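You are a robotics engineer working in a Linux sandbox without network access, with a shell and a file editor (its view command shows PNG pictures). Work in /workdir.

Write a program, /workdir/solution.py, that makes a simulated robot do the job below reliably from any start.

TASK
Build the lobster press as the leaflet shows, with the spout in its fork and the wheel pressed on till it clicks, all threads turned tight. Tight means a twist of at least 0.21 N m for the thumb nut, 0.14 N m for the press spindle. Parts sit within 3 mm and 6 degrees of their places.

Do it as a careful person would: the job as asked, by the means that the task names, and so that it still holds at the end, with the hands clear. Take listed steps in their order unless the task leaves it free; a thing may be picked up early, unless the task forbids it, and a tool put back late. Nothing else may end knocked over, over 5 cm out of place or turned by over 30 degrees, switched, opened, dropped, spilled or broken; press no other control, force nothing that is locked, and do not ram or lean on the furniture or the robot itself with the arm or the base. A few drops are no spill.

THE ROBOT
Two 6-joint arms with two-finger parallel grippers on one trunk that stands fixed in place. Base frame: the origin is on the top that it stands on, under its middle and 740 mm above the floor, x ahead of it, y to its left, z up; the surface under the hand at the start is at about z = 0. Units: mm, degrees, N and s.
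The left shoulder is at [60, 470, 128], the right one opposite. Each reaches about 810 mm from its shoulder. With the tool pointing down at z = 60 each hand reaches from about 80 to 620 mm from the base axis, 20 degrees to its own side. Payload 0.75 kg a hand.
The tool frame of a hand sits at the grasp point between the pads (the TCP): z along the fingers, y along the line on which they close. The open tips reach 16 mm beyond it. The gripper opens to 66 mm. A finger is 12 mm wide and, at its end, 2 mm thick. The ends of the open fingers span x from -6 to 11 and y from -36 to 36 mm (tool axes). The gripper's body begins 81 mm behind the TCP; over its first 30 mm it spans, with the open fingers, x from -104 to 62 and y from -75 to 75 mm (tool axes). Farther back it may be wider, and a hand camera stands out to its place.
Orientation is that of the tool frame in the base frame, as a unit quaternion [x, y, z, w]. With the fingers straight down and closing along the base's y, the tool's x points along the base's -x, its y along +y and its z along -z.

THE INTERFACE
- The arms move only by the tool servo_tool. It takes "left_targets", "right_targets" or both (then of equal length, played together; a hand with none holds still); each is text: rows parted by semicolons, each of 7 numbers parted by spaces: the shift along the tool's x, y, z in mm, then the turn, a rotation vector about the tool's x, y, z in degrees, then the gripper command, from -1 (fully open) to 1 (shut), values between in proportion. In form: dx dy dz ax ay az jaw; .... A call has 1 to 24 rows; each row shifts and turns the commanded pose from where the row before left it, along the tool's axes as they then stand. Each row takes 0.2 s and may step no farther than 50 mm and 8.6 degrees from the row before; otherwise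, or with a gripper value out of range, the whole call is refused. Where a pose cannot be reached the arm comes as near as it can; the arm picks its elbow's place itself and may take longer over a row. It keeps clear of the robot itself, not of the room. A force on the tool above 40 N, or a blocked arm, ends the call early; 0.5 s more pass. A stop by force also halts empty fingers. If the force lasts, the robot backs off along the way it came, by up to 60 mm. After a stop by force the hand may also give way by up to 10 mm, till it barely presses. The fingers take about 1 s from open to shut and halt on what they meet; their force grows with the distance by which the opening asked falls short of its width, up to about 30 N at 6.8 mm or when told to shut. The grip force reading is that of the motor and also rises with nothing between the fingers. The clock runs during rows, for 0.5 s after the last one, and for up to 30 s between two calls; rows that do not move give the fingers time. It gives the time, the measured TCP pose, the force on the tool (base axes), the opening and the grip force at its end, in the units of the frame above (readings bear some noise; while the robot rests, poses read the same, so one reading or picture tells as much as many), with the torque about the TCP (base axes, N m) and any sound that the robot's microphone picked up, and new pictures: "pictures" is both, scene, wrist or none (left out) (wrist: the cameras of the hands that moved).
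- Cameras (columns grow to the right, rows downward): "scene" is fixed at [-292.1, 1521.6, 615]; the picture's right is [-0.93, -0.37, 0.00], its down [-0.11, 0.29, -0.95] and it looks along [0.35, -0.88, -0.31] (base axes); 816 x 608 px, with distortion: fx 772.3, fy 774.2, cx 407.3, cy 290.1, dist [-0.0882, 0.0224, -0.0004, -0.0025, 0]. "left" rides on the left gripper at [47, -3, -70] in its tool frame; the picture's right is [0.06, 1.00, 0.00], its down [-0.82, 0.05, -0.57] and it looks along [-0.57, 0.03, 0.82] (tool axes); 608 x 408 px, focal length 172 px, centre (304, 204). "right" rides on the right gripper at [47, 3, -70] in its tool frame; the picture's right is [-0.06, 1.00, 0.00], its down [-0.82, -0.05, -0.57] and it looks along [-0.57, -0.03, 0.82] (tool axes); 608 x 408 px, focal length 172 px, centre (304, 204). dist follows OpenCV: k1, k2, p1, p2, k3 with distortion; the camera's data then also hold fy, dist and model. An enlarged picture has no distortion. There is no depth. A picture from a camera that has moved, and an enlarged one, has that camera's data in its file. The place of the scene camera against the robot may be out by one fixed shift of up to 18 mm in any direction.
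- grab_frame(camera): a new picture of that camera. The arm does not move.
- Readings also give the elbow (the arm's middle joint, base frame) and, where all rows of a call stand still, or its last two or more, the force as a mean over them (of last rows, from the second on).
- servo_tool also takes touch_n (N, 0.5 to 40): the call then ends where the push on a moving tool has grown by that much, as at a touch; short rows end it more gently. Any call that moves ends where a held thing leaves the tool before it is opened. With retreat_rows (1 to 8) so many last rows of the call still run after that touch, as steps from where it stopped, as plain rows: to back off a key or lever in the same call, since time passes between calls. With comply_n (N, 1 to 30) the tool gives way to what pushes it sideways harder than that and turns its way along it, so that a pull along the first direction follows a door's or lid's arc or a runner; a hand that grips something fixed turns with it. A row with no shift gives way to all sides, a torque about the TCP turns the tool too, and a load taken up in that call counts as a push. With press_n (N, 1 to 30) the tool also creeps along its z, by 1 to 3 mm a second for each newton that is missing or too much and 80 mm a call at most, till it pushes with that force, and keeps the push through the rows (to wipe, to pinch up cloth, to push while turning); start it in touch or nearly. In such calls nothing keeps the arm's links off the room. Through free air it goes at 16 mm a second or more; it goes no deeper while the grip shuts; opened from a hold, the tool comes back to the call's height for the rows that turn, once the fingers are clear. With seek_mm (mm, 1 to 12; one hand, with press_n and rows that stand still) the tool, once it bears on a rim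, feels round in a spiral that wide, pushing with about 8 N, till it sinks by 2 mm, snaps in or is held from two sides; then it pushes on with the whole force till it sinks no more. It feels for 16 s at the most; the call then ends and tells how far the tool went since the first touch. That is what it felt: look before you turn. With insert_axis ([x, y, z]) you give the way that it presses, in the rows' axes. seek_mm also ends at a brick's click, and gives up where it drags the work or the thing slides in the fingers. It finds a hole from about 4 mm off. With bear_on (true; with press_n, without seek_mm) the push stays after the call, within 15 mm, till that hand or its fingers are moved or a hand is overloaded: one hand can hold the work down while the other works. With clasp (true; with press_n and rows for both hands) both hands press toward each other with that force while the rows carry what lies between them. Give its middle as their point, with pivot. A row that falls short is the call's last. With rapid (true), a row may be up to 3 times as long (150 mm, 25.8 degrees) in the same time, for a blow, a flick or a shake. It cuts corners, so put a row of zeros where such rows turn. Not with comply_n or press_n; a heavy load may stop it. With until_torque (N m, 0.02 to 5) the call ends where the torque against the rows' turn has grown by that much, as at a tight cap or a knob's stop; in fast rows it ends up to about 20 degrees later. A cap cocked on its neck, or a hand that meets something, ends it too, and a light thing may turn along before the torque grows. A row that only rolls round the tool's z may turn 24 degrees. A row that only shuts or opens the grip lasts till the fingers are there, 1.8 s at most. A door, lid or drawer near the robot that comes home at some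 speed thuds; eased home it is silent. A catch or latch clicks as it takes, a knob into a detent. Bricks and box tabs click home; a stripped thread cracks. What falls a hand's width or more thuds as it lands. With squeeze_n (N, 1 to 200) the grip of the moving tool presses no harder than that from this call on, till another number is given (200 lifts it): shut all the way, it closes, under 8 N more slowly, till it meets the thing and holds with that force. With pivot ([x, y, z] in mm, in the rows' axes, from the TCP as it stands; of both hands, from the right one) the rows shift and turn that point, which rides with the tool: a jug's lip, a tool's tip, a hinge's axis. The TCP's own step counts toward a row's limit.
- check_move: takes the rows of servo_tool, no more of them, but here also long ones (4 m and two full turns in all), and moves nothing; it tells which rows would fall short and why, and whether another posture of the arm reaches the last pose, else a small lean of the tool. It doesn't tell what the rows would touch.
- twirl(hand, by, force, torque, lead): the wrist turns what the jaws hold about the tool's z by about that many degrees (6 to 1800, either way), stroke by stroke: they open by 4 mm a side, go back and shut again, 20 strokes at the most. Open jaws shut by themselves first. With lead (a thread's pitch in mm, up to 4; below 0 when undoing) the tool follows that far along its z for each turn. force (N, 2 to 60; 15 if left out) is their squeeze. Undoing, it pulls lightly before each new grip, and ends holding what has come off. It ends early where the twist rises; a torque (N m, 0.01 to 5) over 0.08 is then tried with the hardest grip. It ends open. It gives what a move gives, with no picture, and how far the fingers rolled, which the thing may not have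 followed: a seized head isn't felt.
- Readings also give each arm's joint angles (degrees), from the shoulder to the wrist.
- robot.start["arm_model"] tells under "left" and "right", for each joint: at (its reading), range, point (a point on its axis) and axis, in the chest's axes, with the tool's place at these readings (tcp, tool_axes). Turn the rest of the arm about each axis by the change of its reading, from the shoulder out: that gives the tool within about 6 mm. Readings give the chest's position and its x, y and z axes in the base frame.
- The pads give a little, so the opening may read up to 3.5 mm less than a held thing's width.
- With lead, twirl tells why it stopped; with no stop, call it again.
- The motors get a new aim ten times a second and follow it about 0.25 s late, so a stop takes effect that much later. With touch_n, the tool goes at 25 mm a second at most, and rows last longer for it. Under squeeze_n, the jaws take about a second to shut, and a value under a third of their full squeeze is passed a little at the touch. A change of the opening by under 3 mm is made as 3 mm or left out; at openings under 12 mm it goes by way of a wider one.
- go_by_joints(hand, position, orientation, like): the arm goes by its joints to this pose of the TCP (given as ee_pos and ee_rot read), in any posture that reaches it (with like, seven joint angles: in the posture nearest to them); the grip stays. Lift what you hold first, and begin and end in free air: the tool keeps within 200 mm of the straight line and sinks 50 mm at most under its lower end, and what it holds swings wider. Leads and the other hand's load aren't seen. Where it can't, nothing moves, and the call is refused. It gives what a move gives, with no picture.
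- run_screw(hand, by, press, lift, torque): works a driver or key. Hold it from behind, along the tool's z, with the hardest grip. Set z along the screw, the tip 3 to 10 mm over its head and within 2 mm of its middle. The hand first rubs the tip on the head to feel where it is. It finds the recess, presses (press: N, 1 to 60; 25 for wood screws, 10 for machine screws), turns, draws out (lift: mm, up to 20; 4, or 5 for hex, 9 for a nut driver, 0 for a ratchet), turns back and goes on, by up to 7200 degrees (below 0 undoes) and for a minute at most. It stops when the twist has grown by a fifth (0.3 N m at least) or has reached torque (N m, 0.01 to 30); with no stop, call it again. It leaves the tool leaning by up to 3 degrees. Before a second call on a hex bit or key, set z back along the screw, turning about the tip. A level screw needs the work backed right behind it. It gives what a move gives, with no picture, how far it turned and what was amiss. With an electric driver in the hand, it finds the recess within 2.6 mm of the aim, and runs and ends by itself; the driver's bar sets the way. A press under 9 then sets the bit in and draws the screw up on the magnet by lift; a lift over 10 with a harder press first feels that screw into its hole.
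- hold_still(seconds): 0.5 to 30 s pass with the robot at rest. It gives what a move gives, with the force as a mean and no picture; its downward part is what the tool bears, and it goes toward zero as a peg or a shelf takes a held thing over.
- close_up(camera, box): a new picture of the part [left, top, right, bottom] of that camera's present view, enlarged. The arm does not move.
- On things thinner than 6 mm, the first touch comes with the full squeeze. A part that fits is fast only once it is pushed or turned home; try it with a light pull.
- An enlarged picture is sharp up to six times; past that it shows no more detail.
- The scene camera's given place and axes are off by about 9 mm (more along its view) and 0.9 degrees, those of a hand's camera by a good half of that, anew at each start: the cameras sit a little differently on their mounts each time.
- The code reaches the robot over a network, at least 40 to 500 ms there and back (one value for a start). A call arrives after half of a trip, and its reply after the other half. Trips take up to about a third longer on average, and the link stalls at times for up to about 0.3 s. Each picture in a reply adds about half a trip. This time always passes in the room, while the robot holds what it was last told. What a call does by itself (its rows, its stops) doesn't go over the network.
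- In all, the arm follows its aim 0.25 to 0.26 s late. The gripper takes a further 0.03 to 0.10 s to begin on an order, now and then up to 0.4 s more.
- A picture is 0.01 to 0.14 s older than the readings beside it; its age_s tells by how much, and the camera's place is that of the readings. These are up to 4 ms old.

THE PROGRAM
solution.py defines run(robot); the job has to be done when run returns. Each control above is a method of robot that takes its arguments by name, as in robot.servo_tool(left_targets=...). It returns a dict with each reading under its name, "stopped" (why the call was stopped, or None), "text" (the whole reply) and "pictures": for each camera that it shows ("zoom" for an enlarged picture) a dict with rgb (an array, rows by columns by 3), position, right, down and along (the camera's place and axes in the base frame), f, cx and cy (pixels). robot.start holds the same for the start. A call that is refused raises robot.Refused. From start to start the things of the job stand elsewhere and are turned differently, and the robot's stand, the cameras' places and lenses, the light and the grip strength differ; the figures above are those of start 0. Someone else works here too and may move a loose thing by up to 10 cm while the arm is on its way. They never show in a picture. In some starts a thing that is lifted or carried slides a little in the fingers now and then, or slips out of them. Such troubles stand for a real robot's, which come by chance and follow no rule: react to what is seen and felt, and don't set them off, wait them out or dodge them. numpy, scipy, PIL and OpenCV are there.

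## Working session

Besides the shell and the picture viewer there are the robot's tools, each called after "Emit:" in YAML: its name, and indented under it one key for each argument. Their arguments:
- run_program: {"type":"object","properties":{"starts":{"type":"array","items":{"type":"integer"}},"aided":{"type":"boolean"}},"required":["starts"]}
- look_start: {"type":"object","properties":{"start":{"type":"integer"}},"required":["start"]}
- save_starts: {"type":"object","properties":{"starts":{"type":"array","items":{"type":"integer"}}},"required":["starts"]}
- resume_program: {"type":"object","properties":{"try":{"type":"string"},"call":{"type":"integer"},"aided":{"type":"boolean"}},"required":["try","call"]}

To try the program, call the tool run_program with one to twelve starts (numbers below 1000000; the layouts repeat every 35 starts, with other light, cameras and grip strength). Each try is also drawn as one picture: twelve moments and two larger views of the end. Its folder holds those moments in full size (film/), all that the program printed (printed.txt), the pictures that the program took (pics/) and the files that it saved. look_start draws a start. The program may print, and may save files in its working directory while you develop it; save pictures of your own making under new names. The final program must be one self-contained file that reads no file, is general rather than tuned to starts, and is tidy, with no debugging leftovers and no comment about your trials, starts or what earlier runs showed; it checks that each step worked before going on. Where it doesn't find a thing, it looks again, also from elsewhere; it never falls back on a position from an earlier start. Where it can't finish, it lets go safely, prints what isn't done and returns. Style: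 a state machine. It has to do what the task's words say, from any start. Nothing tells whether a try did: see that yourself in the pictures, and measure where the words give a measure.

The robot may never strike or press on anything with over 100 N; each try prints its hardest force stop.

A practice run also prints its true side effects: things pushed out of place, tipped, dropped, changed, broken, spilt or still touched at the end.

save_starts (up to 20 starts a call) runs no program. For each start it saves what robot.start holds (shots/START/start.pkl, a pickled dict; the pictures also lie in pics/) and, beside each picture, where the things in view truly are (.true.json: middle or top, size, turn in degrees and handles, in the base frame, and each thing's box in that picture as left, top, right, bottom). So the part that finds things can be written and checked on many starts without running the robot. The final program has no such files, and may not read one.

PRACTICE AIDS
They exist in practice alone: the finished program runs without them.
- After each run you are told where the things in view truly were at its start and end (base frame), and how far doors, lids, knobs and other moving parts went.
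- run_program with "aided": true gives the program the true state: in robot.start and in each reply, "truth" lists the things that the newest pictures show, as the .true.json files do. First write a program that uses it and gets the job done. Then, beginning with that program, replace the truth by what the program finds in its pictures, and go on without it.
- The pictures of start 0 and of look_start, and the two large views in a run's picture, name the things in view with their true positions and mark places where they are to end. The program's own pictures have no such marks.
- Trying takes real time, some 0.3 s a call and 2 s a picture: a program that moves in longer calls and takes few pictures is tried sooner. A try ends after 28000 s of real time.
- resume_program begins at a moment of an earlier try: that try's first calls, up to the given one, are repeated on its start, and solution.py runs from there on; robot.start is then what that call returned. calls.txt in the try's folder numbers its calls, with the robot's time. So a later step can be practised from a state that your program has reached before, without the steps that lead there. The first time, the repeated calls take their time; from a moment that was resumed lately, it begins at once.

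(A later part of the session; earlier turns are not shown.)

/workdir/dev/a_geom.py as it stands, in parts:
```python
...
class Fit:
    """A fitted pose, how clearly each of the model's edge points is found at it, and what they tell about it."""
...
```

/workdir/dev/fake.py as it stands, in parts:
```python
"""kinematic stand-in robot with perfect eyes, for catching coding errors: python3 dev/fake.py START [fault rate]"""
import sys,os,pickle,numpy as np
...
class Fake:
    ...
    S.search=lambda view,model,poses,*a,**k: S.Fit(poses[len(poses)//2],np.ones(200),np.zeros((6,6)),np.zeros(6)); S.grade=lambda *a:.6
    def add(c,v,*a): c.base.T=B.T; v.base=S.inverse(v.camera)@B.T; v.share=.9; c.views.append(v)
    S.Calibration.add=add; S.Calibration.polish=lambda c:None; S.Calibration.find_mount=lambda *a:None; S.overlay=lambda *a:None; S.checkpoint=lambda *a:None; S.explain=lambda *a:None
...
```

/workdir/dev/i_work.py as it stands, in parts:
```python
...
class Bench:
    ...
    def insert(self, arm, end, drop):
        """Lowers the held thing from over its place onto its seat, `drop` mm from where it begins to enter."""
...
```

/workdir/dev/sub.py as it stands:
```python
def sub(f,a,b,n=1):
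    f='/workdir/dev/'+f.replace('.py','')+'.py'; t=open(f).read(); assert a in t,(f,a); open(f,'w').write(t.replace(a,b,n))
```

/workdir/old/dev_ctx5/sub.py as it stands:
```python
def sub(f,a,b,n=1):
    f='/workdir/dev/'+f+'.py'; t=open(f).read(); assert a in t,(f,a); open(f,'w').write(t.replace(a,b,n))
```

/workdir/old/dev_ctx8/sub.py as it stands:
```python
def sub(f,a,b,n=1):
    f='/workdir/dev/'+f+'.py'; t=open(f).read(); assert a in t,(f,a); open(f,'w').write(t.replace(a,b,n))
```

```bash
cd /workdir; cat dev/g_find.py dev/h_grip.py dev/j_screw.py
```

```text
from f_calib import *


# ------------------------------------------------------------------ finding things

SURE, CLEAR, FAINT = 0.45, 0.33, 0.22
LAID_OUT = {SPINDLE: (0, 92)}
FALLEN = {SPINDLE: (0, 92), COLUMN: (0, 90), NUT: (0, 90)}


def screens(things):
    return [(thing.kind.model, thing.T) for thing in things]


def grade(views, kind, T, others):
    """How well the pictures bear out a thing at this pose, by its edges and its colour: from 0 to 1."""
    clear, colours, whole = [], [], 1
    for view in views:
        _, _, pixels, normals = view.outline(kind.model, T, screens(others))
        own = ~view.explained[pixels[:, 1].astype(int), pixels[:, 0].astype(int)]
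        pixels, normals = pixels[own], normals[own]
        if len(pixels) > 3:
            strength = view.contrast(pixels, normals, 7)
            edge, beside = strength[:, 6:9].max(1), strength[:, [0, 1, 2, 3, 4, 10, 11, 12, 13, 14]].mean(1)
            clear.append(np.maximum(edge - 0.8 * beside - 0.01, 0) / (edge + 0.03))
            inside = view.sample(view.tone, (pixels - 2.5 * normals)[None])[0]
            colours.append(inside[:, 0] - inside[:, 2])
            whole = max(whole, len(view.outline(kind.model, T, whole=True)[0]))
    if not clear:
        return 0.0
    clear, colours = np.concatenate(clear), np.concatenate(colours)
    fitting = np.mean((colours > kind.warmth[0]) & (colours < kind.warmth[1]))
    return float(clear.sum() / max(len(clear), 0.6 * whole) * min(fitting / 0.7, 1))


def candidates(view, kind, rests, region, step):
    """Scores and poses at which the picture's edges suggest the thing, the best two for each tile and rest."""
    low, high = region[:, :2].min(0), region[:, :2].max(0)
    counts = np.ceil((high - low) / max(140.0, 1.5 * kind.size)).astype(int)
    size = (high - low) / counts
    shifts = lattice(size.max() / 2, step)
    shifts = shifts[(np.abs(shifts[:, :2]) < size / 2 + step).all(1)]
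    found = []
    for index in np.ndindex(*counts):
        centre = np.r_[low + size * (np.array(index) + 0.5), 0]
        seen = shifts[view.inside(view.pixels(centre + shifts + UP * (rests[-1][2, 3] + 10)), -kind.size / 4)]
        for T in rests if len(seen) else ():
            T = shifted(T, centre)
            scores = sweep(view, kind.model, T, seen, step, 80)
            for _ in range(2):
                found.append((scores.max(), shifted(T, seen[scores.argmax()]), view))
                scores = np.where(np.linalg.norm(seen - seen[scores.argmax()], axis=1) < 20, -1, scores)
    return found


def handle_first(view, T, span):
    """A pot's pose, turned about its axis by up to `span` degrees to where its brass handle shows, if it does."""
    top = np.array(box((-3.5, 0, 3.5), (52, 57, 62, 67), (58,)), float)
    beside = np.array(box((-13, 13), (55, 61, 67), (54,)), float)

    def merit(U):
        points = apply(U, top)
        hidden = [model.hides(apply(inverse(S), points), apply(inverse(S), view.eye)) for model, S in view.screens]
        if np.mean(view.inside(view.pixels(points)) & ~np.any(hidden, axis=0)) < 0.5:
            return -1.0
        shine = min(brass(view, points), 0.9) - 0.4 * np.clip(brass(view, apply(U, beside)), 0, 0.9)
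        return 0.5 * shine + sweep(view, POT_ENDS, U, np.zeros((1, 3)), 2)[0]

    marks = {yaw: merit(T @ upright((0, 0, 0), yaw)) for yaw in range(-span, span + 1, 2)}
    yaw = max(marks, key=marks.get)
    return T @ upright((0, 0, 0), yaw) if marks[yaw] > max(0.25, marks[0] + 0.03) else T


def best_first(graded):
    return sorted(graded, key=lambda option: -option[0])


def hunt(views, kind, rests, region, others, prior):
    """Grades and things of this kind, the best first, that rest in one of these ways within a region."""
    def free(T):
        thing = Thing(kind, T)
        return all(other.distance(thing.core) > -4.5 and other.distance(thing.skin).min() > -9 for other in others)

    step = np.clip(kind.size / 16, 4, 10)
    tried, graded = [], []
    for _, T, view in sorted((c for v in views for c in candidates(v, kind, rests, region, step)), key=lambda c: -c[0]):
        if any(np.linalg.norm(gap(T, U) * [1, 1, 1, *[kind.size] * 3]) < 3 * step for U in tried) or not free(T):
            continue
        tried.append(T)
        spreads = np.geomspace(np.clip(step * view.f / view.local(T[:3, 3])[2], 3, 10), 2, 4)
        near = refine([view], kind.model, T, prior, screens(others), spreads).T
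        if kind is POT:
            T = near = handle_first(view, near, 180)
        near = refine(views, kind.model, near, prior, screens(others), (5, 3, 2, 1.5), expected=T).T
        if free(near):
            graded.append((grade(views, kind, near, others), Thing(kind, near)))
        if len(tried) >= (6 if any(mark > SURE for mark, _ in graded) else 20):
            break
    return best_first(graded)


def explain(views, things):
    """Takes the edges of known things out of the search for others."""
    for view in views:
        view.explained |= view.covered(screens(things))


class Lookout:
    """Finds the things on the counter with the hands' cameras."""

    SPOTS = np.array(box((130, 320, 510, 650), range(-450, 510, 190), (0,)), float)
    SIDES = {"left": (310, TRAY, (POT, WHEEL, PLUNGER, BASKET)),
             "right": (-200, DRAINER, (COLUMN, COLUMN, YOKE, NUT, NUT, SPINDLE))}

    def __init__(self, room):
        self.room = room

    def nearest_arm(self, point):
        return min(self.room.arms, key=lambda arm: np.linalg.norm(point - arm.linkage.shoulder))

    def overview(self, arm, yaw):
        """Pictures of an arm's side of the counter, and of the leaflet behind it."""
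        def watch(point, area, distance, lean):
            return self.room.watch(arm, point, area, distance, yaw - heading(point - arm.linkage.shoulder), lean)

        y = self.SIDES[arm.name][0]
        points = np.array([(270, y, 10), (410, y, 10), (550, y, 10)], float)
        views = [view for p, lean in zip(points, (0, 5, 25)) for view in watch(p, around(p, 90, 190), 350, lean)]
        return views, watch(np.array([580, 0.4 * y + 30, 70]), None, 400, 40)

    def survey(self, yaw):
        """Finds the leaflet, the trays and the parts; parts that do not show well stay on the list of the missing."""
        room, flat = self.room, belief(20, 0.1, 8, 0.5)
        pictures = {arm: self.overview(arm, yaw) for arm in room.arms[::-1]}
        facing_us = [upright((0, 0, 0), a) for a in range(-120, -59, 3)]
        found = hunt([view for _, far in pictures.values() for view in far], LEAFLET, facing_us,
                     around((620, 50, 0), 80, 220), [], flat)
        if not found or found[0][0] < CLEAR:
            raise Trouble("the leaflet does not show")
        room.things = room.but(UNSEEN) + [found[0][1]]
        sides = [(*self.SIDES[arm.name], views) for arm, (views, _) in pictures.items()]
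        wanted = [[Thing(kind, pose((360, y, 0))) for kind in kinds] for y, _, kinds, _ in sides]
        room.missing = sum(wanted, [])
        for y, tray, _, views in sides:
            explain(views, room.things)
            for mark, thing in hunt(views, tray, tray.rests([0]), around((360, y, 0), 90, 90), [], flat)[:1]:
                room.things += [thing] if mark > CLEAR else []
                explain(views, room.things[-1:])
        return [(thing, views) for things, (*_, views) in zip(wanted, sides) for thing in things]

    def pick_out(self, thing, views):
        """Looks for a part in the pictures of the survey, and closer where these leave doubt."""
        kind = thing.kind
        prior = belief(10, 1, 10, 2) if kind in STANDING else belief(10, 6, 10, 4)
        region = around(thing.T[:3, 3] + [70, 0, 0], 260, 200)
        found = self.hunt_in(views, kind, region, LAID_OUT.get(kind, [0]), [TRAY_FLOOR], prior)
        if found and found[0][0] > SURE:
            self.accept(thing, found[0][1].T)
        else:
            self.follow_up(thing, found, [])
        if thing in self.room.things:
            explain(views, [thing])

    def accept(self, thing, T):
        thing.T = T
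        self.room.stand(thing)
        self.room.missing.remove(thing)
        self.room.things.append(thing)

    def hunt_in(self, views, kind, region, tilts, heights, prior):
        rests = [[lifted(T, z) for z in heights for T in kind.rests([tilt])] for tilt in tilts]
        return best_first(option for alike in rests for option in hunt(views, kind, alike, region, self.room.things, prior))

    def hunt_near(self, views, kind, point, reach, heights):
        return self.hunt_in(views, kind, around(point, reach, reach), FALLEN.get(kind, [0]), heights, belief(8, 5, 8, 4))

    def pinpoint(self, thing, point, heights):
        """Looks closely from two sides for a missing thing near a point; tells whether it is there."""
        arm, area = self.nearest_arm(point), around(point, thing.kind.size + 35, thing.kind.size + 35)
        views = [view for yaw in (-40, 40) for view in self.room.watch(arm, point, area, 240, yaw, 15)]
        for mark, found in self.hunt_near(views, thing.kind, point, 40, heights)[:1]:
            if mark > CLEAR:
                self.accept(thing, found.T)
        return thing in self.room.things

    def follow_up(self, thing, found, rejected):
        """Looks closely at the two best new leads; tells whether the thing is at one of them."""
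        looks = 0
        for mark, lead in found:
            if mark > FAINT and looks < 2 and all(np.linalg.norm(lead.middle - other) > 30 for other in rejected):
                if self.pinpoint(thing, lead.middle, [max(lead.bounds[0][2], 0)]):
                    return True
                rejected.append(lead.middle)
                looks += 1
        return False

    def find(self, thing, base):
        """Searches the counter for a missing thing, from where it last was outward, and again from another side."""
        last = thing.middle * [1, 1, 0]
        for yaw in (0, 55):
            rejected = []
            for spot in [last, *sorted(self.SPOTS, key=lambda spot: np.linalg.norm(spot - last))]:
                views = self.room.watch(self.nearest_arm(spot), spot, around(spot, 130, 130), 330, yaw)
                explain(views, self.room.things)
                heights = [TRAY_FLOOR, PLATE_TOP] if base.distance(spot) < 120 else [TRAY_FLOOR]
                if self.follow_up(thing, self.hunt_near(views, thing.kind, spot, 130, heights), rejected):
                    return
        raise Trouble(f"the {thing.kind.name} is nowhere to be seen")
from g_find import *


# ------------------------------------------------------------------ choosing grips

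PINCH = np.array([3.0, 0.0, 10.0])
BACK_OFF = 70.0
HOVER = 40.0


def pinching(point, R):
    """The tool's pose with these axes that pinches at a point."""
    return pose(point - R @ PINCH, R)


class Grips:
    """Ways to hold a kind of thing across one width: tool poses in its frame, and how little each is liked."""

    def __init__(self, options, width, opening, turns):
        self.poses, self.costs = (np.array(column) for column in zip(*options))
        self.width, self.opening = width, opening
        self.turns = np.array([upright((0, 0, 0), yaw) for yaw in turns])

    def fits(self, width):
        """Tells whether fingers that are shut to this width have the thing, and nothing else, between them."""
        return max(self.width - 4.2, 0.8) < width < self.width + 1.2

    def cramped(self):
        """The same grips for a tight place: with the fingers less open, and also less deep."""
        options = [(backed(T, back), cost + 2.5 + back / 2) for T, cost in zip(self.poses, self.costs)
                   for back in (0, 2.5)]
        return Grips(options, self.width, self.width + 8, [heading(T[:3, 0]) for T in self.turns])


def rim_grips(radius, height, places, turns):
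    options = [(pinching(radius * level(a) + height * UP, facing(a + side, lean)), (lean / 25) ** 2)
               for a in places for side in (-90, 90) for lean in (0, -12, 12, -24, 24)]
    return Grips(options, 3.6, 24.0, turns)


def round_grips(width, height, leans, turns=range(0, 360, 15), yaws=(0,), gape=17):
    """Grips across a round body; the leans map to their costs."""
    options = [(pinching(height * UP, facing(yaw, lean)), leans[lean] + (wrap(2 * yaw) / 120) ** 2)
               for lean in leans for yaw in yaws]
    return Grips(options, width, width + gape, turns)


def column_grips():
    """Grips from which the camera sees the column's foot are liked best."""
    seeing = [(85, 35), (85, 45), (70, 40), (70, 50), (70, 58), (55, 65)]
    blind = [(100, lean) for lean in (55, 70, -55, -70)]
    options = [(pinching(h * UP, facing(0, lean)), 3.0 * ((h, lean) in blind)) for h, lean in seeing + blind]
    return Grips(options, 20.0, 37.0, range(0, 360, 15))


def nut_grips():
    """From above, higher up beside a tray's wall, or from the side for a nut that has fallen over."""
    costs = {(9, 0): 0, (9, 10): 2, (9, 20): 5, (11, 30): 9, (11, 42): 11, (12, 0): 1, (12, 10): 3, (17, 0): 6,
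             (9, 60): 8, (9, 75): 7, (9, 90): 7}
    options = [(pinching(height * UP, facing(0, side * lean)) @ pose((2.5, 0, 0)), cost)
               for (height, lean), cost in costs.items() for side in {1, -1 if lean else 1}]
    return Grips(options, 27.2, 40.0, range(0, 360, 15))


def leaning(most, step, scale):
    return {lean: (lean / scale) ** 2 for lean in range(-most, most + 1, step)}


GRIPS = {
    POT: rim_grips(44.5, 42, [a for a in range(0, 360, 15) if abs(a - 90) > 25], (0,)),
    BASKET: rim_grips(40, 75, (0,), range(0, 360, 15)),
    PLUNGER: round_grips(22, 26, leaning(30, 10, 25)),
    COLUMN: column_grips(),
    YOKE: round_grips(39.6, 11, {**leaning(40, 10, 35), 30: 1.7, 40: 2.5}, (0, 180), range(-45, 46, 15)),
    NUT: nut_grips(),
    SPINDLE: round_grips(29.5, 55.5, leaning(110, 10, 90)),
    WHEEL: round_grips(23.6, 25, leaning(20, 10, 15), range(0, 360, 30)),
}
SPARE_GRIPS = {kind: [grips.cramped()] for kind, grips in GRIPS.items()}
SPARE_GRIPS[SPINDLE] += [round_grips(width, height, dict.fromkeys((-100, -90, 90, 100), cost), gape=12)
                         for width, height, cost in ((10.5, 28, 3.0), (8, 75, 4.0), (10.5, 12, 5.0))]


class Plan:
    """Which arm takes a thing by which grip (the tool's pose in its frame), and at which pose it is to end."""

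    def __init__(self, cost, arm, grips, grip, end):
        self.cost, self.arm, self.grips, self.grip, self.end, self.direct = cost, arm, grips, grip, end, True


def effort(room, arm, grips, poses, thing, rise):
    """The cost of coming to these tool poses along the fingers, gripping, and going so far up with the thing."""
    flat = poses.reshape(-1, 4, 4)
    joints = arm.linkage.solve(np.array([flat, backed(flat, BACK_OFF / 2), backed(flat, BACK_OFF), lifted(flat, rise)]))
    cost = arm.linkage.strain(joints).max(0) + arm.linkage.burden(joints[[0, 3]], thing.kind.weight).max(0)
    cost[np.abs(joints - joints[0]).max((0, 2)) > 1.3] = np.inf
    for T in room.mishaps:
        cost += 2.0 * (((flat[:, :3, :3] * T[:3, :3]).sum((1, 2)) > 2.85) & (np.abs(flat - T)[:, :2, 3].max(1) < 40))
    for stage, width, margin, weight in ((0, grips.opening, 0, 0.17), (0, grips.width, 0, 0.08),
                                         (1, grips.opening, 3, 0.25), (2, grips.opening, 6, 0.25)):
        able = np.flatnonzero(np.isfinite(cost))
        if len(able):
            gaps = room.gaps(arm, joints[stage, able], width, (thing, *room.arms)) - margin
            crowding = weight * (np.maximum(1 - gaps / 10, 0) ** 2).sum(1) + 4 * np.maximum(1 - gaps.min(1), 0)
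            cost[able] += np.where(gaps.min(1) > -1.3, crowding, np.inf)
    return cost.reshape(poses.shape[:-2])


def best_plan(room, thing, start, lift, ends, drop):
    """The best way to carry a thing from a pose to one of several others; its cost is infinite if there is none."""
    best = Plan(np.inf, None, None, None, None)
    for grips in (GRIPS[thing.kind], *SPARE_GRIPS[thing.kind]):
        held = grips.turns[None] @ grips.poses[:, None]
        goals = (np.array(ends)[:, None] @ grips.turns).reshape(-1, 4, 4)
        for arm in room.arms if best.cost > grips.costs.min() + 2 else ():
            taking = effort(room, arm, grips, start @ held, thing, lift)
            able = np.flatnonzero(grips.costs + taking.min(1) < best.cost)
            if len(able):
                leaving = effort(room, arm, grips, goals @ grips.poses[able, None], thing, drop + HOVER)
                costs = grips.costs[able] + taking[able].min(1) + leaving.min(1)
                k = costs.argmin()
                turn_in = taking[able[k]].argmin()
                end = goals[leaving[k].argmin()] @ inverse(grips.turns[turn_in])
                best = min(best, Plan(costs[k], arm, grips, held[able[k], turn_in], end), key=lambda plan: plan.cost)
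    return best


def best_end(room, arm, ends, drop):
    """Of these poses for the thing in a hand, the one that is easiest to reach as it is held, if there is any."""
    hold = arm.load
    goals = (np.array(ends)[:, None] @ hold.grips.turns).reshape(-1, 4, 4)
    costs = effort(room, arm, hold.grips, goals @ inverse(hold.T), hold.thing, drop + HOVER)
    return goals[costs.argmin()] if np.isfinite(costs.min()) else None


def resting_places(room, thing):
    """Poses on the bare counter between the arms in which the thing may be put down: one list for each place."""
    rests = thing.kind.rests([90 if thing.kind is SPINDLE else 0])
    if thing.kind is POT:
        rests = [upright((0, 0, 0), yaw) @ rests[0] for yaw in range(0, 360, 45)]
    rests, places = rests[::max(len(rests) // 8, 1)], []
    for spot in box(range(150, 460, 20), range(-60, 160, 20), (0,)):
        poses = np.array([shifted(T, spot) for T in rests])
        skins = thing.kind.skin @ np.swapaxes(poses[:, :3, :3], 1, 2) + poses[:, None, :3, 3]
        free = np.min([other.distance(skins).min(1) for other in room.but(thing)], axis=0)
        if free.max() > 18:
            reach = max(np.linalg.norm(spot - arm.linkage.shoulder * [1, 1, 0]) for arm in room.arms)
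            places.append((reach - 2.5 * min(free.max(), 60) - 1.5 * min(spot[0], 230), spot, poses[free > 18]))
    chosen = []
    for _, spot, poses in sorted(places, key=lambda place: place[0]):
        if all(np.linalg.norm(np.subtract(spot, other)) > 35 for other, _ in chosen):
            chosen.append((spot, poses))
    return [poses for _, poses in chosen[:18]]


def route(room, thing, lift, seats, drop, detour):
    """The plan of a thing's next leg: to a seat, or to the counter if that saves more than `detour`."""
    best = best_plan(room, thing, thing.T, lift, seats, drop)
    for tried, poses in enumerate(resting_places(room, thing) if best.cost > detour + 1.5 else ()):
        if tried > 5 and best.cost < detour + 7:
            break
        first = best_plan(room, thing, thing.T, lift, poses, 0)
        if first.cost + detour < best.cost:
            first.cost = max(first.cost, best_plan(room, thing, first.end, 25, seats, drop).cost) + detour
            first.direct = False
            best = min(best, first, key=lambda plan: plan.cost)
    return best
from i_work import *


# ------------------------------------------------------------------ threads

class Thread:
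    """A screwed part's pitch, travel and height of grip (mm); the twist that will do and that aimed at (N m)."""

    def __init__(self, pitch, travel, grip, enough, twist):
        self.pitch, self.travel, self.grip, self.enough, self.twist = pitch, travel, grip, enough, twist


THREADS = {NUT: Thread(1.5, 9.0, 13.0, 0.27, 0.33), SPINDLE: Thread(4.0, 12.0, 60.0, 0.2, 0.25)}
NOTCH = 4
ROUND = np.array([upright((0, 0, 0), -a) for a in range(0, 720, NOTCH)])


class Screwing:
    """A screwed part on its way down its thread, and the strokes of a hand that turns it clockwise.

    A hand's place is given by its grip (its pose in the part's frame) and a heading round the part's axis.
    """

    def __init__(self, room, thing):
        self.room, self.thing, self.thread, self.turned = room, thing, THREADS[thing.kind], 0.0
        self.arm, self.grip, self.axis, self.at = None, None, None, 0.0

    def left(self, further=0.0):
        """How far the part has yet to sink, now or after a further turn."""
        return max(self.thread.travel - self.thread.pitch * (self.turned + further) / 360, 0.0)

    def pose(self, heading, further=0.0):
        return lifted(self.axis, self.left(further) - self.thread.travel) @ upright((0, 0, 0), -heading) @ self.grip

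    @property
    def twist(self):
        along = self.arm.tool[:3, 2]
        return float(self.arm.torque @ along / along[2])

    def arcs(self, arm, grip):
        """For each heading of a grip, how far the hand can turn clockwise from there."""
        poses = self.axis @ ROUND @ grip
        joints = arm.linkage.solve(np.array([poses, lifted(poses, -self.thread.travel)]))
        able = arm.linkage.strain(joints).max(0) + arm.linkage.burden(joints[0], 0) < 0.5
        skip = (self.thing, *self.room.arms)
        able &= self.room.clearance(arm, joints[0], GRIPS[self.thing.kind].opening, skip) > 0.5
        able = able[1:] & able[:-1] & (np.abs(np.diff(joints[0], axis=0)).max(1) < 0.35)
        spans = np.zeros(len(ROUND))
        for k in np.flatnonzero(able)[::-1]:
            spans[k] = spans[k + 1] + NOTCH
        return spans

    def longest_strokes(self):
        """The arm, grip, and first and last heading of the strokes that are longest for the least lean."""
        options = [(np.inf, None)]
        for arm in self.room.arms:
            for lean in (0, -8, 8, -15, 15, -22, 22, -28, 28):
                grip = pinching(self.thread.grip * UP, facing(0, lean)) @ pose((2.5, 0, 0))
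                spans = self.arcs(arm, grip)
                first, span = NOTCH * spans.argmax(), spans.max()
                if span > 30:
                    entry = backed(self.axis @ upright((0, 0, 0), -first - span / 2) @ grip, 45)
                    cost = 200 / span + abs(lean) / 15 + arm.linkage.strain(arm.linkage.solve(entry))
                    options.append((cost, (arm, grip, first, first + span)))
        strokes = min(options, key=lambda option: option[0])[1]
        if strokes is None:
            raise Trouble(f"neither hand can turn the {self.thing.kind.name}")
        return strokes

    def swing(self, to, **options):
        """Moves the hand round the axis to a heading, with the part if it is shut; tells whether it was stopped."""
        shut = self.arm.jaw == 1
        headings = np.linspace(self.at, to, int(abs(to - self.at) / 3) + 2)[1:]
        poses = np.array([self.pose(a, shut * (a - self.at)) for a in headings])
        stopped = self.arm.follow(self.arm.linkage.solve(poses), free=not shut, **options)
        if stopped:
            to = headings[np.argmin([apart(T, self.arm.tool)[1] for T in poses])]
        self.turned, self.at = self.turned + shut * (to - self.at), to
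        if shut:
            self.centre()
        return stopped

    def centre(self):
        """Shut fingers hold the axis midway between them."""
        tool = self.arm.tool
        across = tool[:3, 1] * [1, 1, 0]
        self.axis = shifted(self.axis, across * (across @ (tool[:3, 3] - self.pose(self.at)[:3, 3])))

    def start(self, arm, seat):
        """Turns the part onto its thread with the hand that has brought it, if that can roll, and lets go."""
        self.arm, self.axis = arm, upright((*(arm.tool @ arm.load.T)[:2, 3], seat[2, 3]))
        self.grip, self.at, span = inverse(self.axis) @ arm.tool, 0.0, 0.0
        if angle(arm.tool[:3, 2], -UP) < 30:
            span = self.arcs(arm, self.grip)[0]
        if span > 8:
            self.swing(span, until_torque=0.13)
        arm.let_go()
        arm.grip(GRIPS[self.thing.kind].opening)
        self.withdraw(0.0)

    def withdraw(self, heading):
        if abs(heading - self.at) > 1:
            self.swing(heading, until_torque=0.2)
        self.arm.go(backed(self.arm.tool, 45), 20)
        self.arm.grip(66)

    def regrip(self, heading):
        grips, name = GRIPS[self.thing.kind], self.thing.kind.name
        if self.arm.jaw == 1:
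            self.arm.grip(grips.opening)
        if self.swing(heading, until_torque=0.2):
            raise Trouble(f"the open fingers met something beside the {name}")
        self.arm.settle(self.pose(heading), 1.0, PINCH, 3)
        self.arm.grip(0)
        if not grips.fits(self.arm.width):
            raise Trouble(f"the fingers missed the {name}")
        self.centre()

    def nip(self, last):
        """Turns on in small steps while the part resists; gives the greatest twist."""
        peak = 0.0
        for step in range(22):
            if peak > self.thread.twist or self.at > last - 3 or (step > 9 and peak < 0.12):
                break
            self.swing(self.at + 3)
            peak = max(peak, self.twist)
        return peak

    def tighten(self, seat):
        """Turns the part from its seat on the thread till it resists with enough twist in two grips running."""
        self.axis = seat
        self.arm, self.grip, first, last = self.longest_strokes()
        self.at = (first + last) / 2
        self.room.use(self.arm)
        self.room.travel(self.arm, backed(self.pose(self.at), 45))
        self.arm.grip(GRIPS[self.thing.kind].opening)
        self.arm.settle(backed(self.pose(self.at), 45), 1.5)
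        if self.arm.feel(self.pose(self.at), 10, free=True) and apart(self.arm.tool, self.pose(self.at))[0] > 4:
            raise Trouble(f"the fingers met something on their way to the {self.thing.kind.name}")
        snug, firm, limit = self.left() < 0.5, 0, self.turned + 360 * (self.left() / self.thread.pitch + 3)
        while firm < 2:
            if self.turned > limit:
                raise Trouble(f"the {self.thing.kind.name} does not come tight")
            self.regrip(first)
            if snug or self.swing(last, until_torque=0.13) or self.twist > 0.12:
                peak = self.nip(last)
                snug, firm = peak > 0.12 or self.at > last - 3, (firm + 1) * (peak > self.thread.enough)
        self.arm.grip(GRIPS[self.thing.kind].opening)
        self.withdraw((first + last) / 2)
```

```bash
cd /workdir; python3 - <<'E'
import sys; sys.path.insert(0,'dev')
from sub import sub
sub('dev/fake.py',"    def add(c,v,*a)","    S.refine=lambda views,model,T,*a,**k: S.Fit(T,np.ones(200),np.zeros((6,6)),np.zeros(6)); S.handle_first=lambda v,T,s:T\n    def add(c,v,*a)")
E
for s in 1 2 12 22; do (timeout 280 python3 dev/fake.py $s 0 2>&1 | tail -5 | sed "s/^/$s: /") & if (( s % 2 == 0 )); then wait; fi; done; wait; (timeout 280 python3 dev/fake.py 26 0.02 2>&1 | tail -8 | sed "s/^/26: /") & (timeout 280 python3 dev/fake.py 13 0.03 2>&1 | tail -8 | sed "s/^/13: /"); wait
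```

```text
1: !! TROUBLE #66 carry: the pot does not show in the fingers
1: !! TROUBLE #86 take: the pot does not show in the fingers
1: !! TROUBLE #93 carry: the pot does not show in the fingers
1: !! TROUBLE #99 carry: the pot does not show in the fingers
1: 
2: !! TROUBLE #66 carry: the pot does not show in the fingers
2: !! TROUBLE #85 take: the pot does not show in the fingers
2: !! TROUBLE #92 carry: the pot does not show in the fingers
2: !! TROUBLE #100 carry: the pot does not show in the fingers
2: 
12: !! TROUBLE #62 carry: the pot does not show in the fingers
12: !! TROUBLE #68 carry: the pot does not show in the fingers
12: !! TROUBLE #87 take: the pot does not show in the fingers
12: !! TROUBLE #94 carry: the pot does not show in the fingers
12: 
22: !! TROUBLE #66 carry: the pot does not show in the fingers
22: !! TROUBLE #85 take: the pot does not show in the fingers
22: !! TROUBLE #88 carry: the pot does not show in the fingers
22: !! TROUBLE #94 carry: the pot does not show in the fingers
22: 
13: 
26: take: a part slipped out of the right hand
26: The press is built.
26: !! TROUBLE #141 take: a part slipped out of the right hand
26: END #492 t 981 cpu 18
26: Traceback (most recent call last):
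  File "<stdin>", line 3, in <module>
  File "/workdir/dev/sub.py", line 2, in sub
    f='/workdir/dev/'+f.replace('.py','')+'.py'; t=open(f).read(); assert a in t,(f,a); open(f,'w').write(t.replace(a,b,n))
                                                   ~~~~^^^
FileNotFoundError: [Errno 2] No such file or directory: '/workdir/dev/dev/fake.py'
```

```bash
cd /workdir; python3 - <<'E'
import sys; sys.path.insert(0,'dev')
from sub import sub
sub('fake',"    def add(c,v,*a)","    S.refine=lambda views,model,T,*a,**k: S.Fit(T,np.ones(200),np.zeros((6,6)),np.zeros(6)); S.handle_first=lambda v,T,s:T\n    def add(c,v,*a)")
E
for p in "1 2" "12 22"; do for s in $p; do (timeout 280 python3 dev/fake.py $s 0 2>&1 | tail -5 | sed "s/^/$s: /") & done; wait; done; (timeout 280 python3 dev/fake.py 26 0.02 2>&1 | tail -8 | sed "s/^/26: /") & (timeout 280 python3 dev/fake.py 13 0.03 2>&1 | tail -8 | sed "s/^/13: /"); wait
```

```text
1: The press is built.
1: END #448 t 955 cpu 16
1: 
2: The press is built.
2: END #511 t 1049 cpu 24
2: 
12: The press is built.
12: END #460 t 976 cpu 16
12: 
22: !! TROUBLE #428 take: the fingers missed the spindle
22: !! TROUBLE #443 take: the fingers missed the spindle
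22: !! TROUBLE #460 take: the fingers missed the spindle
22: !! TROUBLE #475 take: the fingers missed the spindle
22: 
26: take: a part slipped out of the right hand
26: The press is built.
26: !! TROUBLE #141 take: a part slipped out of the right hand
26: END #492 t 982 cpu 18
26: 
13: carry: a part slipped out of the left hand
13: The press is built.
13: !! TROUBLE #63 carry: a part slipped out of the left hand
13: END #557 t 1065 cpu 26
13: 
```

Emit:
run_program:
  starts: [2,12,13,22,26,4,7,9,10,20]
  aided: true

```text
start 2: the program ran to its end; ended at 1382 s after 726 calls; force stops 0; side effects: none; picture: runs/037_start2/film.png
truly, at the start (base frame, mm): press base middle [355.0, 94.0, 92.0], turned -166.0 degrees; juice pot middle [322.0, 388.0, 35.0], turned -89.0 degrees; shell basket middle [282.0, 260.0, 46.0], turned 124.0 degrees; plunger middle [447.0, 396.0, 25.0], turned -89.0 degrees; column middle [453.0, -125.0, 72.0], turned -90.0 degrees; column middle [453.0, -200.0, 72.0], turned -90.0 degrees; yoke middle [371.0, -263.0, 25.0], turned 112.0 degrees; thumb nut middle [337.0, -128.0, 18.0], turned -5.0 degrees; thumb nut middle [246.0, -305.0, 18.0], turned 93.0 degrees; press spindle middle [453.0, -275.0, 44.0], turned -90.0 degrees; hand wheel middle [460.0, 260.0, 20.0], turned -89.0 degrees; peg drainer middle [363.0, -200.0, 17.0], turned -90.0 degrees; pot tray middle [361.0, 334.0, 8.0], turned -89.0 degrees; lobster press leaflet middle [613.0, -17.0, 133.0], turned -90.0 degrees
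truly, at the end (base frame, mm): press base middle [355.0, 94.0, 92.0], turned -166.0 degrees; juice pot middle [354.0, 97.0, 53.0], turned -165.0 degrees; shell basket middle [354.0, 93.0, 68.0], turned -175.0 degrees; plunger middle [353.0, 93.0, 111.0], turned 111.0 degrees; column middle [438.0, 114.0, 90.0], turned 66.0 degrees; column middle [273.0, 73.0, 90.0], turned 36.0 degrees; yoke middle [355.0, 93.0, 168.0], turned -166.0 degrees; thumb nut middle [272.0, 73.0, 185.0], turned 138.0 degrees; thumb nut middle [437.0, 114.0, 185.0], turned 158.0 degrees; press spindle middle [355.0, 93.0, 173.0], turned -112.0 degrees; hand wheel middle [355.0, 93.0, 213.0], turned -166.0 degrees; pot tray middle [361.0, 334.0, 8.0], turned -89.0 degrees; napkin middle [310.0, 641.0, 16.0], its own corners [[349.0, 653.0, 1.0], [399.0, 598.0, 15.0], [298.0, 469.0, 1.0], [214.0, 746.0, 1.0]], 37% lying open; peg drainer middle [361.0, -201.0, 17.0], turned -90.0 degrees
take: the column does not show in the fingers
The press is built.

start 12: the program ran to its end; ended at 1114 s after 609 calls; force stops 0; side effects: none; picture: runs/037_start12/film.png
truly, at the start (base frame, mm): press base middle [264.0, 85.0, 92.0], turned -157.0 degrees; juice pot middle [312.0, 389.0, 35.0], turned -88.0 degrees; shell basket middle [284.0, 270.0, 46.0], turned -88.0 degrees; plunger middle [438.0, 398.0, 25.0], turned -88.0 degrees; column middle [451.0, -103.0, 72.0], turned -91.0 degrees; column middle [450.0, -178.0, 72.0], turned -91.0 degrees; yoke middle [394.0, -317.0, 22.0], turned 143.0 degrees; thumb nut middle [300.0, -74.0, 18.0], turned 14.0 degrees; thumb nut middle [250.0, -265.0, 18.0], turned 99.0 degrees; press spindle middle [491.0, -42.0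, 15.0], turned -27.0 degrees; hand wheel middle [422.0, 279.0, 19.0], turned -88.0 degrees; peg drainer middle [360.0, -177.0, 17.0], turned -91.0 degrees; pot tray middle [352.0, 335.0, 8.0], turned -88.0 degrees; lobster press leaflet middle [623.0, 70.0, 133.0], turned -90.0 degrees; smoker tray middle [243.0, -275.0, -183.0], turned -90.0 degrees; smoker lid middle [158.0, -275.0, -166.0], turned -90.0 degrees
truly, at the end (base frame, mm): press base middle [264.0, 85.0, 92.0], turned -157.0 degrees; juice pot middle [262.0, 88.0, 53.0], turned -156.0 degrees; shell basket middle [264.0, 85.0, 68.0], turned 174.0 degrees; plunger middle [265.0, 85.0, 111.0], turned 115.0 degrees; column middle [342.0, 119.0, 90.0], turned -83.0 degrees; column middle [186.0, 52.0, 90.0], turned 22.0 degrees; yoke middle [264.0, 85.0, 168.0], turned 24.0 degrees; thumb nut middle [342.0, 118.0, 185.0], turned 98.0 degrees; thumb nut middle [186.0, 51.0, 185.0], turned 108.0 degrees; press spindle middle [264.0, 85.0, 173.0], turned 60.0 degrees; hand wheel middle [264.0, 85.0, 213.0], turned -36.0 degrees; pot tray middle [351.0, 335.0, 8.0], turned -88.0 degrees; napkin middle [310.0, 641.0, 16.0], its own corners [[349.0, 653.0, 1.0], [399.0, 598.0, 15.0], [298.0, 469.0, 1.0], [214.0, 746.0, 1.0]], 37% lying open; peg drainer middle [361.0, -180.0, 17.0], turned -92.0 degrees
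The press is built.

start 13: the program ran to its end; ended at 1441 s after 783 calls; force stops 0; side effects: none; picture: runs/037_start13/film.png
truly, at the start (base frame, mm): press base middle [357.0, 52.0, 92.0], turned -26.0 degrees; juice pot middle [313.0, 367.0, 35.0], turned -84.0 degrees; shell basket middle [293.0, 248.0, 46.0], turned -84.0 degrees; plunger middle [438.0, 385.0, 25.0], turned -84.0 degrees; column middle [453.0, -125.0, 72.0], turned -90.0 degrees; column middle [453.0, -200.0, 72.0], turned -90.0 degrees; yoke middle [369.0, -285.0, 24.0], turned -83.0 degrees; thumb nut middle [289.0, -282.0, 18.0], turned -33.0 degrees; thumb nut middle [214.0, -213.0, 14.0], turned 47.0 degrees; press spindle middle [307.0, -116.0, 19.0], turned -37.0 degrees; hand wheel middle [430.0, 241.0, 19.0], turned -70.0 degrees; peg drainer middle [363.0, -200.0, 17.0], turned -90.0 degrees; lobster press leaflet middle [616.0, 80.0, 133.0], turned -90.0 degrees; pot tray middle [356.0, 316.0, 8.0], turned -84.0 degrees
truly, at the end (base frame, mm): press base middle [357.0, 52.0, 92.0], turned -26.0 degrees; juice pot middle [357.0, 50.0, 53.0], turned -28.0 degrees; shell basket middle [358.0, 52.0, 68.0], turned -3.0 degrees; plunger middle [358.0, 51.0, 111.0], turned 10.0 degrees; column middle [434.0, 15.0, 90.0], turned -12.0 degrees; column middle [281.0, 89.0, 90.0], turned -32.0 degrees; yoke middle [358.0, 52.0, 168.0], turned -26.0 degrees; thumb nut middle [281.0, 90.0, 185.0], turned 121.0 degrees; thumb nut middle [433.0, 14.0, 185.0], turned 98.0 degrees; press spindle middle [358.0, 52.0, 173.0], turned 170.0 degrees; hand wheel middle [358.0, 52.0, 213.0], turned -176.0 degrees; pot tray middle [356.0, 316.0, 8.0], turned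 -84.0 degrees; napkin middle [310.0, 641.0, 16.0], its own corners [[349.0, 653.0, 1.0], [399.0, 598.0, 15.0], [298.0, 469.0, 1.0], [214.0, 746.0, 1.0]], 37% lying open; peg drainer middle [363.0, -200.0, 17.0], turned -90.0 degrees
take: the spindle is not where it was
The press is built.

start 22: the program ran to its end; ended at 1260 s after 654 calls; force stops 0; side effects: none; picture: runs/037_start22/film.png
truly, at the start (base frame, mm): press base middle [361.0, 54.0, 92.0], turned 24.0 degrees; juice pot middle [321.0, 389.0, 35.0], turned -86.0 degrees; shell basket middle [298.0, 270.0, 46.0], turned -86.0 degrees; plunger middle [446.0, 403.0, 25.0], turned -86.0 degrees; column middle [456.0, -131.0, 72.0], turned -89.0 degrees; column middle [457.0, -206.0, 72.0], turned -89.0 degrees; yoke middle [382.0, -326.0, 24.0], turned -93.0 degrees; thumb nut middle [309.0, -185.0, 18.0], turned -67.0 degrees; thumb nut middle [304.0, -272.0, 18.0], turned 145.0 degrees; press spindle middle [486.0, -291.0, 19.0], turned 145.0 degrees; hand wheel middle [435.0, 284.0, 19.0], turned -86.0 degrees; peg drainer middle [367.0, -207.0, 17.0], turned -89.0 degrees; lobster press leaflet middle [629.0, 45.0, 133.0], turned -92.0 degrees; pot tray middle [363.0, 337.0, 8.0], turned -86.0 degrees
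truly, at the end (base frame, mm): press base middle [361.0, 54.0, 92.0], turned 24.0 degrees; juice pot middle [362.0, 50.0, 53.0], turned 23.0 degrees; shell basket middle [360.0, 54.0, 68.0], turned 2.0 degrees; plunger middle [361.0, 54.0, 111.0], turned 74.0 degrees; column middle [439.0, 88.0, 90.0], turned 76.0 degrees; column middle [284.0, 20.0, 90.0], turned -66.0 degrees; yoke middle [362.0, 53.0, 168.0], turned -156.0 degrees; thumb nut middle [439.0, 88.0, 185.0], turned -25.0 degrees; thumb nut middle [284.0, 19.0, 185.0], turned 22.0 degrees; press spindle middle [362.0, 53.0, 173.0], turned -138.0 degrees; hand wheel middle [362.0, 53.0, 213.0], turned 25.0 degrees; pot tray middle [363.0, 337.0, 8.0], turned -86.0 degrees; napkin middle [310.0, 641.0, 16.0], its own corners [[349.0, 653.0, 1.0], [399.0, 598.0, 15.0], [298.0, 469.0, 1.0], [214.0, 746.0, 1.0]], 37% lying open; peg drainer middle [367.0, -202.0, 17.0], turned -88.0 degrees
The press is built.

start 26: the program ran to its end; ended at 1131 s after 654 calls; force stops 0; side effects: none; picture: runs/037_start26/film.png
truly, at the start (base frame, mm): press base middle [342.0, 60.0, 92.0], turned 168.0 degrees; juice pot middle [301.0, 371.0, 35.0], turned -87.0 degrees; shell basket middle [276.0, 253.0, 46.0], turned -87.0 degrees; plunger middle [427.0, 383.0, 25.0], turned -87.0 degrees; column middle [456.0, -103.0, 72.0], turned -88.0 degrees; column middle [459.0, -178.0, 72.0], turned -88.0 degrees; yoke middle [385.0, -319.0, 22.0], turned 53.0 degrees; thumb nut middle [352.0, -75.0, 18.0], turned 13.0 degrees; thumb nut middle [260.0, -287.0, 18.0], turned -2.0 degrees; press spindle middle [209.0, -157.0, 16.0], turned 179.0 degrees; hand wheel middle [413.0,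 265.0, 19.0], turned -87.0 degrees; peg drainer middle [369.0, -181.0, 17.0], turned -88.0 degrees; pot tray middle [342.0, 319.0, 8.0], turned -87.0 degrees; lobster press leaflet middle [624.0, 93.0, 133.0], turned -89.0 degrees
truly, at the end (base frame, mm): press base middle [342.0, 60.0, 92.0], turned 168.0 degrees; juice pot middle [342.0, 63.0, 53.0], turned 168.0 degrees; shell basket middle [341.0, 61.0, 68.0], turned -40.0 degrees; plunger middle [341.0, 62.0, 111.0], turned 85.0 degrees; column middle [260.0, 78.0, 90.0], turned 9.0 degrees; column middle [426.0, 43.0, 90.0], turned -100.0 degrees; yoke middle [342.0, 61.0, 168.0], turned -12.0 degrees; thumb nut middle [259.0, 78.0, 185.0], turned -136.0 degrees; thumb nut middle [426.0, 43.0, 185.0], turned 6.0 degrees; press spindle middle [342.0, 61.0, 173.0], turned -62.0 degrees; hand wheel middle [342.0, 61.0, 213.0], turned -162.0 degrees; pot tray middle [340.0, 320.0, 8.0], turned -87.0 degrees; napkin middle [310.0, 641.0, 16.0], its own corners [[349.0, 653.0, 1.0], [399.0, 598.0, 15.0], [298.0, 469.0, 1.0], [214.0, 746.0, 1.0]], 37% lying open; peg drainer middle [372.0, -177.0, 17.0], turned -88.0 degrees
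carry: a part slipped out of the left hand
The press is built.

start 4: the program ran to its end; ended at 1494 s after 678 calls; force stops 0; side effects: none; picture: runs/037_start4/film.png
truly, at the start (base frame, mm): press base middle [249.0, 70.0, 92.0], turned -110.0 degrees; juice pot middle [325.0, 395.0, 35.0], turned -90.0 degrees; shell basket middle [293.0, 278.0, 46.0], turned -90.0 degrees; plunger middle [451.0, 400.0, 25.0], turned -90.0 degrees; column middle [448.0, -132.0, 72.0], turned -92.0 degrees; column middle [446.0, -207.0, 72.0], turned -92.0 degrees; yoke middle [361.0, -204.0, 25.0], turned -92.0 degrees; thumb nut middle [543.0, -179.0, 14.0], turned 68.0 degrees; thumb nut middle [239.0, -231.0, 18.0], turned -71.0 degrees; press spindle middle [314.0, -108.0, 19.0], turned -90.0 degrees; hand wheel middle [431.0, 282.0, 19.0], turned -90.0 degrees; peg drainer middle [356.0, -204.0, 17.0], turned -92.0 degrees; pot tray middle [363.0, 340.0, 8.0], turned -90.0 degrees; lobster press leaflet middle [627.0, 91.0, 133.0], turned -90.0 degrees
truly, at the end (base frame, mm): press base middle [249.0, 70.0, 92.0], turned -110.0 degrees; juice pot middle [246.0, 71.0, 53.0], turned -110.0 degrees; shell basket middle [250.0, 72.0, 68.0], turned -141.0 degrees; plunger middle [249.0, 71.0, 111.0], turned -170.0 degrees; column middle [279.0, 150.0, 90.0], turned -39.0 degrees; column middle [220.0, -9.0, 90.0], turned -72.0 degrees; yoke middle [249.0, 70.0, 168.0], turned 69.0 degrees; thumb nut middle [278.0, 150.0, 185.0], turned -53.0 degrees; thumb nut middle [219.0, -10.0, 185.0], turned 31.0 degrees; press spindle middle [249.0, 70.0, 173.0], turned -57.0 degrees; hand wheel middle [249.0, 70.0, 213.0], turned 40.0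 degrees; pot tray middle [363.0, 340.0, 8.0], turned -90.0 degrees; napkin middle [310.0, 641.0, 16.0], its own corners [[349.0, 653.0, 1.0], [399.0, 598.0, 15.0], [298.0, 469.0, 1.0], [213.0, 746.0, 1.0]], 37% lying open; peg drainer middle [356.0, -204.0, 17.0], turned -92.0 degrees
check: the pot does not show on its seat
check: the pot does not show on its seat
The press is built.

start 7: the program ran to its end; ended at 1907 s after 1239 calls; force stops 1, the hardest at 40 N; side effects: lp wheel is still touched; picture: runs/037_start7/film.png
truly, at the start (base frame, mm): press base middle [273.0, 43.0, 92.0], turned -179.0 degrees; juice pot middle [294.0, 329.0, 35.0], turned -80.0 degrees; shell basket middle [283.0, 208.0, 46.0], turned -80.0 degrees; plunger middle [417.0, 356.0, 25.0], turned -80.0 degrees; column middle [453.0, -125.0, 72.0], turned -90.0 degrees; column middle [453.0, -200.0, 72.0], turned -90.0 degrees; yoke middle [373.0, -328.0, 24.0], turned 108.0 degrees; thumb nut middle [308.0, -158.0, 18.0], turned -171.0 degrees; thumb nut middle [246.0, -167.0, 18.0], turned -167.0 degrees; press spindle middle [281.0, -302.0, 19.0], turned 17.0 degrees; hand wheel middle [418.0, 236.0, 19.0], turned -80.0 degrees; peg drainer middle [363.0, -200.0, 17.0], turned -90.0 degrees; pot tray middle [341.0, 282.0, 8.0], turned -80.0 degrees; lobster press leaflet middle [631.0, 12.0, 133.0], turned -91.0 degrees
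truly, at the end (base frame, mm): press base middle [273.0, 43.0, 92.0], turned -179.0 degrees; juice pot middle [273.0, 47.0, 53.0], turned -179.0 degrees; shell basket middle [273.0, 43.0, 68.0], turned -65.0 degrees; plunger middle [274.0, 45.0, 111.0], turned 100.0 degrees; column middle [189.0, 42.0, 90.0], turned 30.0 degrees; column middle [359.0, 44.0, 90.0], turned -96.0 degrees; yoke middle [274.0, 43.0, 168.0], turned 1.0 degrees; thumb nut middle [188.0, 42.0, 185.0], turned 159.0 degrees; thumb nut middle [358.0, 44.0, 185.0], turned 79.0 degrees; press spindle middle [274.0, 43.0, 173.0], turned -90.0 degrees; hand wheel middle [274.0, 43.0, 214.0], turned -178.0 degrees; pot tray middle [341.0, 280.0, 8.0], turned -80.0 degrees; peg drainer middle [363.0, -200.0, 17.0], turned -90.0 degrees; lobster press leaflet middle [631.0, 12.0, 133.0], turned -91.0 degrees
take: a part slipped out of the left hand
carry: a part slipped out of the left hand
take: the fingers met something on their way to the basket
take: the fingers met something on their way to the basket
take: the fingers met something on their way to the basket
set_down: a part slipped out of the right hand
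take: the fingers missed the nut

start 9: the program ran to its end; ended at 1611 s after 759 calls; force stops 0; side effects: none; picture: runs/037_start9/film.png
truly, at the start (base frame, mm): press base middle [356.0, 52.0, 92.0], turned 171.0 degrees; juice pot middle [302.0, 369.0, 35.0], turned -90.0 degrees; shell basket middle [271.0, 252.0, 46.0], turned -90.0 degrees; plunger middle [433.0, 398.0, 25.0], turned 94.0 degrees; column middle [454.0, -116.0, 72.0], turned -87.0 degrees; column middle [457.0, -191.0, 72.0], turned -87.0 degrees; yoke middle [373.0, -196.0, 25.0], turned -87.0 degrees; thumb nut middle [253.0, -182.0, 18.0], turned 60.0 degrees; thumb nut middle [305.0, -198.0, 18.0], turned 96.0 degrees; press spindle middle [477.0, -255.0, 19.0], turned -172.0 degrees; hand wheel middle [427.0, 235.0, 19.0], turned 148.0 degrees; peg drainer middle [368.0, -196.0, 17.0], turned -87.0 degrees; pot tray middle [341.0, 315.0, 8.0], turned -90.0 degrees; lobster press leaflet middle [627.0, 72.0, 133.0], turned -89.0 degrees
truly, at the end (base frame, mm): press base middle [356.0, 52.0, 92.0], turned 171.0 degrees; juice pot middle [356.0, 55.0, 53.0], turned 171.0 degrees; shell basket middle [356.0, 52.0, 68.0], turned -10.0 degrees; plunger middle [355.0, 51.0, 111.0], turned -107.0 degrees; column middle [272.0, 66.0, 90.0], turned 10.0 degrees; column middle [441.0, 39.0, 90.0], turned -77.0 degrees; yoke middle [356.0, 52.0, 168.0], turned 170.0 degrees; thumb nut middle [440.0, 38.0, 185.0], turned -7.0 degrees; thumb nut middle [272.0, 65.0, 185.0], turned 11.0 degrees; press spindle middle [356.0, 52.0, 173.0], turned -131.0 degrees; hand wheel middle [356.0, 52.0, 213.0], turned -130.0 degrees; pot tray middle [341.0, 315.0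, 8.0], turned -90.0 degrees; napkin middle [310.0, 641.0, 16.0], its own corners [[349.0, 653.0, 1.0], [399.0, 598.0, 15.0], [298.0, 469.0, 1.0], [214.0, 746.0, 1.0]], 37% lying open; peg drainer middle [366.0, -197.0, 17.0], turned -88.0 degrees
take: a part slipped out of the right hand
The press is built.

start 10: the program ran to its end; ended at 1195 s after 655 calls; force stops 0; side effects: none; picture: runs/037_start10/film.png
truly, at the start (base frame, mm): press base middle [266.0, 97.0, 92.0], turned -12.0 degrees; juice pot middle [316.0, 392.0, 35.0], turned -86.0 degrees; shell basket middle [291.0, 273.0, 46.0], turned -86.0 degrees; plunger middle [441.0, 404.0, 25.0], turned -86.0 degrees; column middle [453.0, -125.0, 72.0], turned -90.0 degrees; column middle [453.0, -200.0, 72.0], turned -90.0 degrees; yoke middle [321.0, -194.0, 20.0], turned 3.0 degrees; thumb nut middle [318.0, -101.0, 18.0], turned -104.0 degrees; thumb nut middle [311.0, -284.0, 18.0], turned -59.0 degrees; press spindle middle [645.0, -249.0, 15.0], turned 0.0 degrees; hand wheel middle [460.0, 203.0, 16.0], turned 7.0 degrees; peg drainer middle [363.0, -200.0, 17.0], turned -90.0 degrees; pot tray middle [357.0, 339.0, 8.0], turned -86.0 degrees; lobster press leaflet middle [632.0, 105.0, 133.0], turned -89.0 degrees
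truly, at the end (base frame, mm): press base middle [266.0, 97.0, 92.0], turned -12.0 degrees; juice pot middle [265.0, 93.0, 53.0], turned -12.0 degrees; shell basket middle [266.0, 97.0, 68.0], turned -51.0 degrees; plunger middle [267.0, 97.0, 111.0], turned -97.0 degrees; column middle [183.0, 116.0, 90.0], turned 19.0 degrees; column middle [350.0, 80.0, 90.0], turned -86.0 degrees; yoke middle [267.0, 97.0, 168.0], turned -12.0 degrees; thumb nut middle [183.0, 115.0, 185.0], turned 39.0 degrees; thumb nut middle [349.0, 79.0, 185.0], turned -110.0 degrees; press spindle middle [267.0, 97.0, 173.0], turned 109.0 degrees; hand wheel middle [267.0, 97.0, 213.0], turned -12.0 degrees; pot tray middle [357.0, 339.0, 8.0], turned -86.0 degrees; napkin middle [310.0, 641.0, 16.0], its own corners [[349.0, 653.0, 1.0], [399.0, 598.0, 15.0], [298.0, 469.0, 1.0], [214.0, 746.0, 1.0]], 37% lying open; peg drainer middle [362.0, -201.0, 17.0], turned -90.0 degrees
The press is built.

start 20: the program ran to its end; ended at 1395 s after 715 calls; force stops 0; side effects: none; picture: runs/037_start20/film.png
truly, at the start (base frame, mm): press base middle [336.0, 70.0, 92.0], turned 28.0 degrees; juice pot middle [312.0, 391.0, 35.0], turned -89.0 degrees; shell basket middle [311.0, 256.0, 46.0], turned 91.0 degrees; plunger middle [438.0, 398.0, 25.0], turned -89.0 degrees; column middle [451.0, -131.0, 72.0], turned -91.0 degrees; column middle [449.0, -206.0, 72.0], turned -91.0 degrees; yoke middle [364.0, -204.0, 25.0], turned -91.0 degrees; thumb nut middle [291.0, -113.0, 18.0], turned -71.0 degrees; thumb nut middle [473.0, -265.0, 18.0], turned -101.0 degrees; press spindle middle [258.0, -121.0, 19.0], turned 45.0 degrees; hand wheel middle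 [420.0, 280.0, 19.0], turned -89.0 degrees; peg drainer middle [359.0, -204.0, 17.0], turned -91.0 degrees; pot tray middle [351.0, 337.0, 8.0], turned -89.0 degrees; lobster press leaflet middle [628.0, 131.0, 133.0], turned -89.0 degrees
truly, at the end (base frame, mm): press base middle [336.0, 70.0, 92.0], turned 28.0 degrees; juice pot middle [337.0, 69.0, 53.0], turned 29.0 degrees; shell basket middle [336.0, 70.0, 68.0], turned -49.0 degrees; plunger middle [337.0, 69.0, 111.0], turned -60.0 degrees; column middle [412.0, 110.0, 90.0], turned -60.0 degrees; column middle [262.0, 30.0, 90.0], turned -83.0 degrees; yoke middle [337.0, 70.0, 168.0], turned -152.0 degrees; thumb nut middle [261.0, 30.0, 185.0], turned -18.0 degrees; thumb nut middle [411.0, 110.0, 185.0], turned -93.0 degrees; press spindle middle [337.0, 70.0, 173.0], turned 124.0 degrees; hand wheel middle [337.0, 70.0, 213.0], turned 179.0 degrees; pot tray middle [350.0, 337.0, 8.0], turned -89.0 degrees; napkin middle [310.0, 641.0, 16.0], its own corners [[349.0, 653.0, 1.0], [399.0, 598.0, 15.0], [298.0, 469.0, 1.0], [214.0, 746.0, 1.0]], 37% lying open; peg drainer middle [359.0, -205.0, 17.0], turned -91.0 degrees; lobster press leaflet middle [628.0, 131.0, 133.0], turned -89.0 degrees
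check: the basket does not show on its seat
carry: the column does not go down onto its seat
carry: the column has given way in the fingers
The press is built.
```

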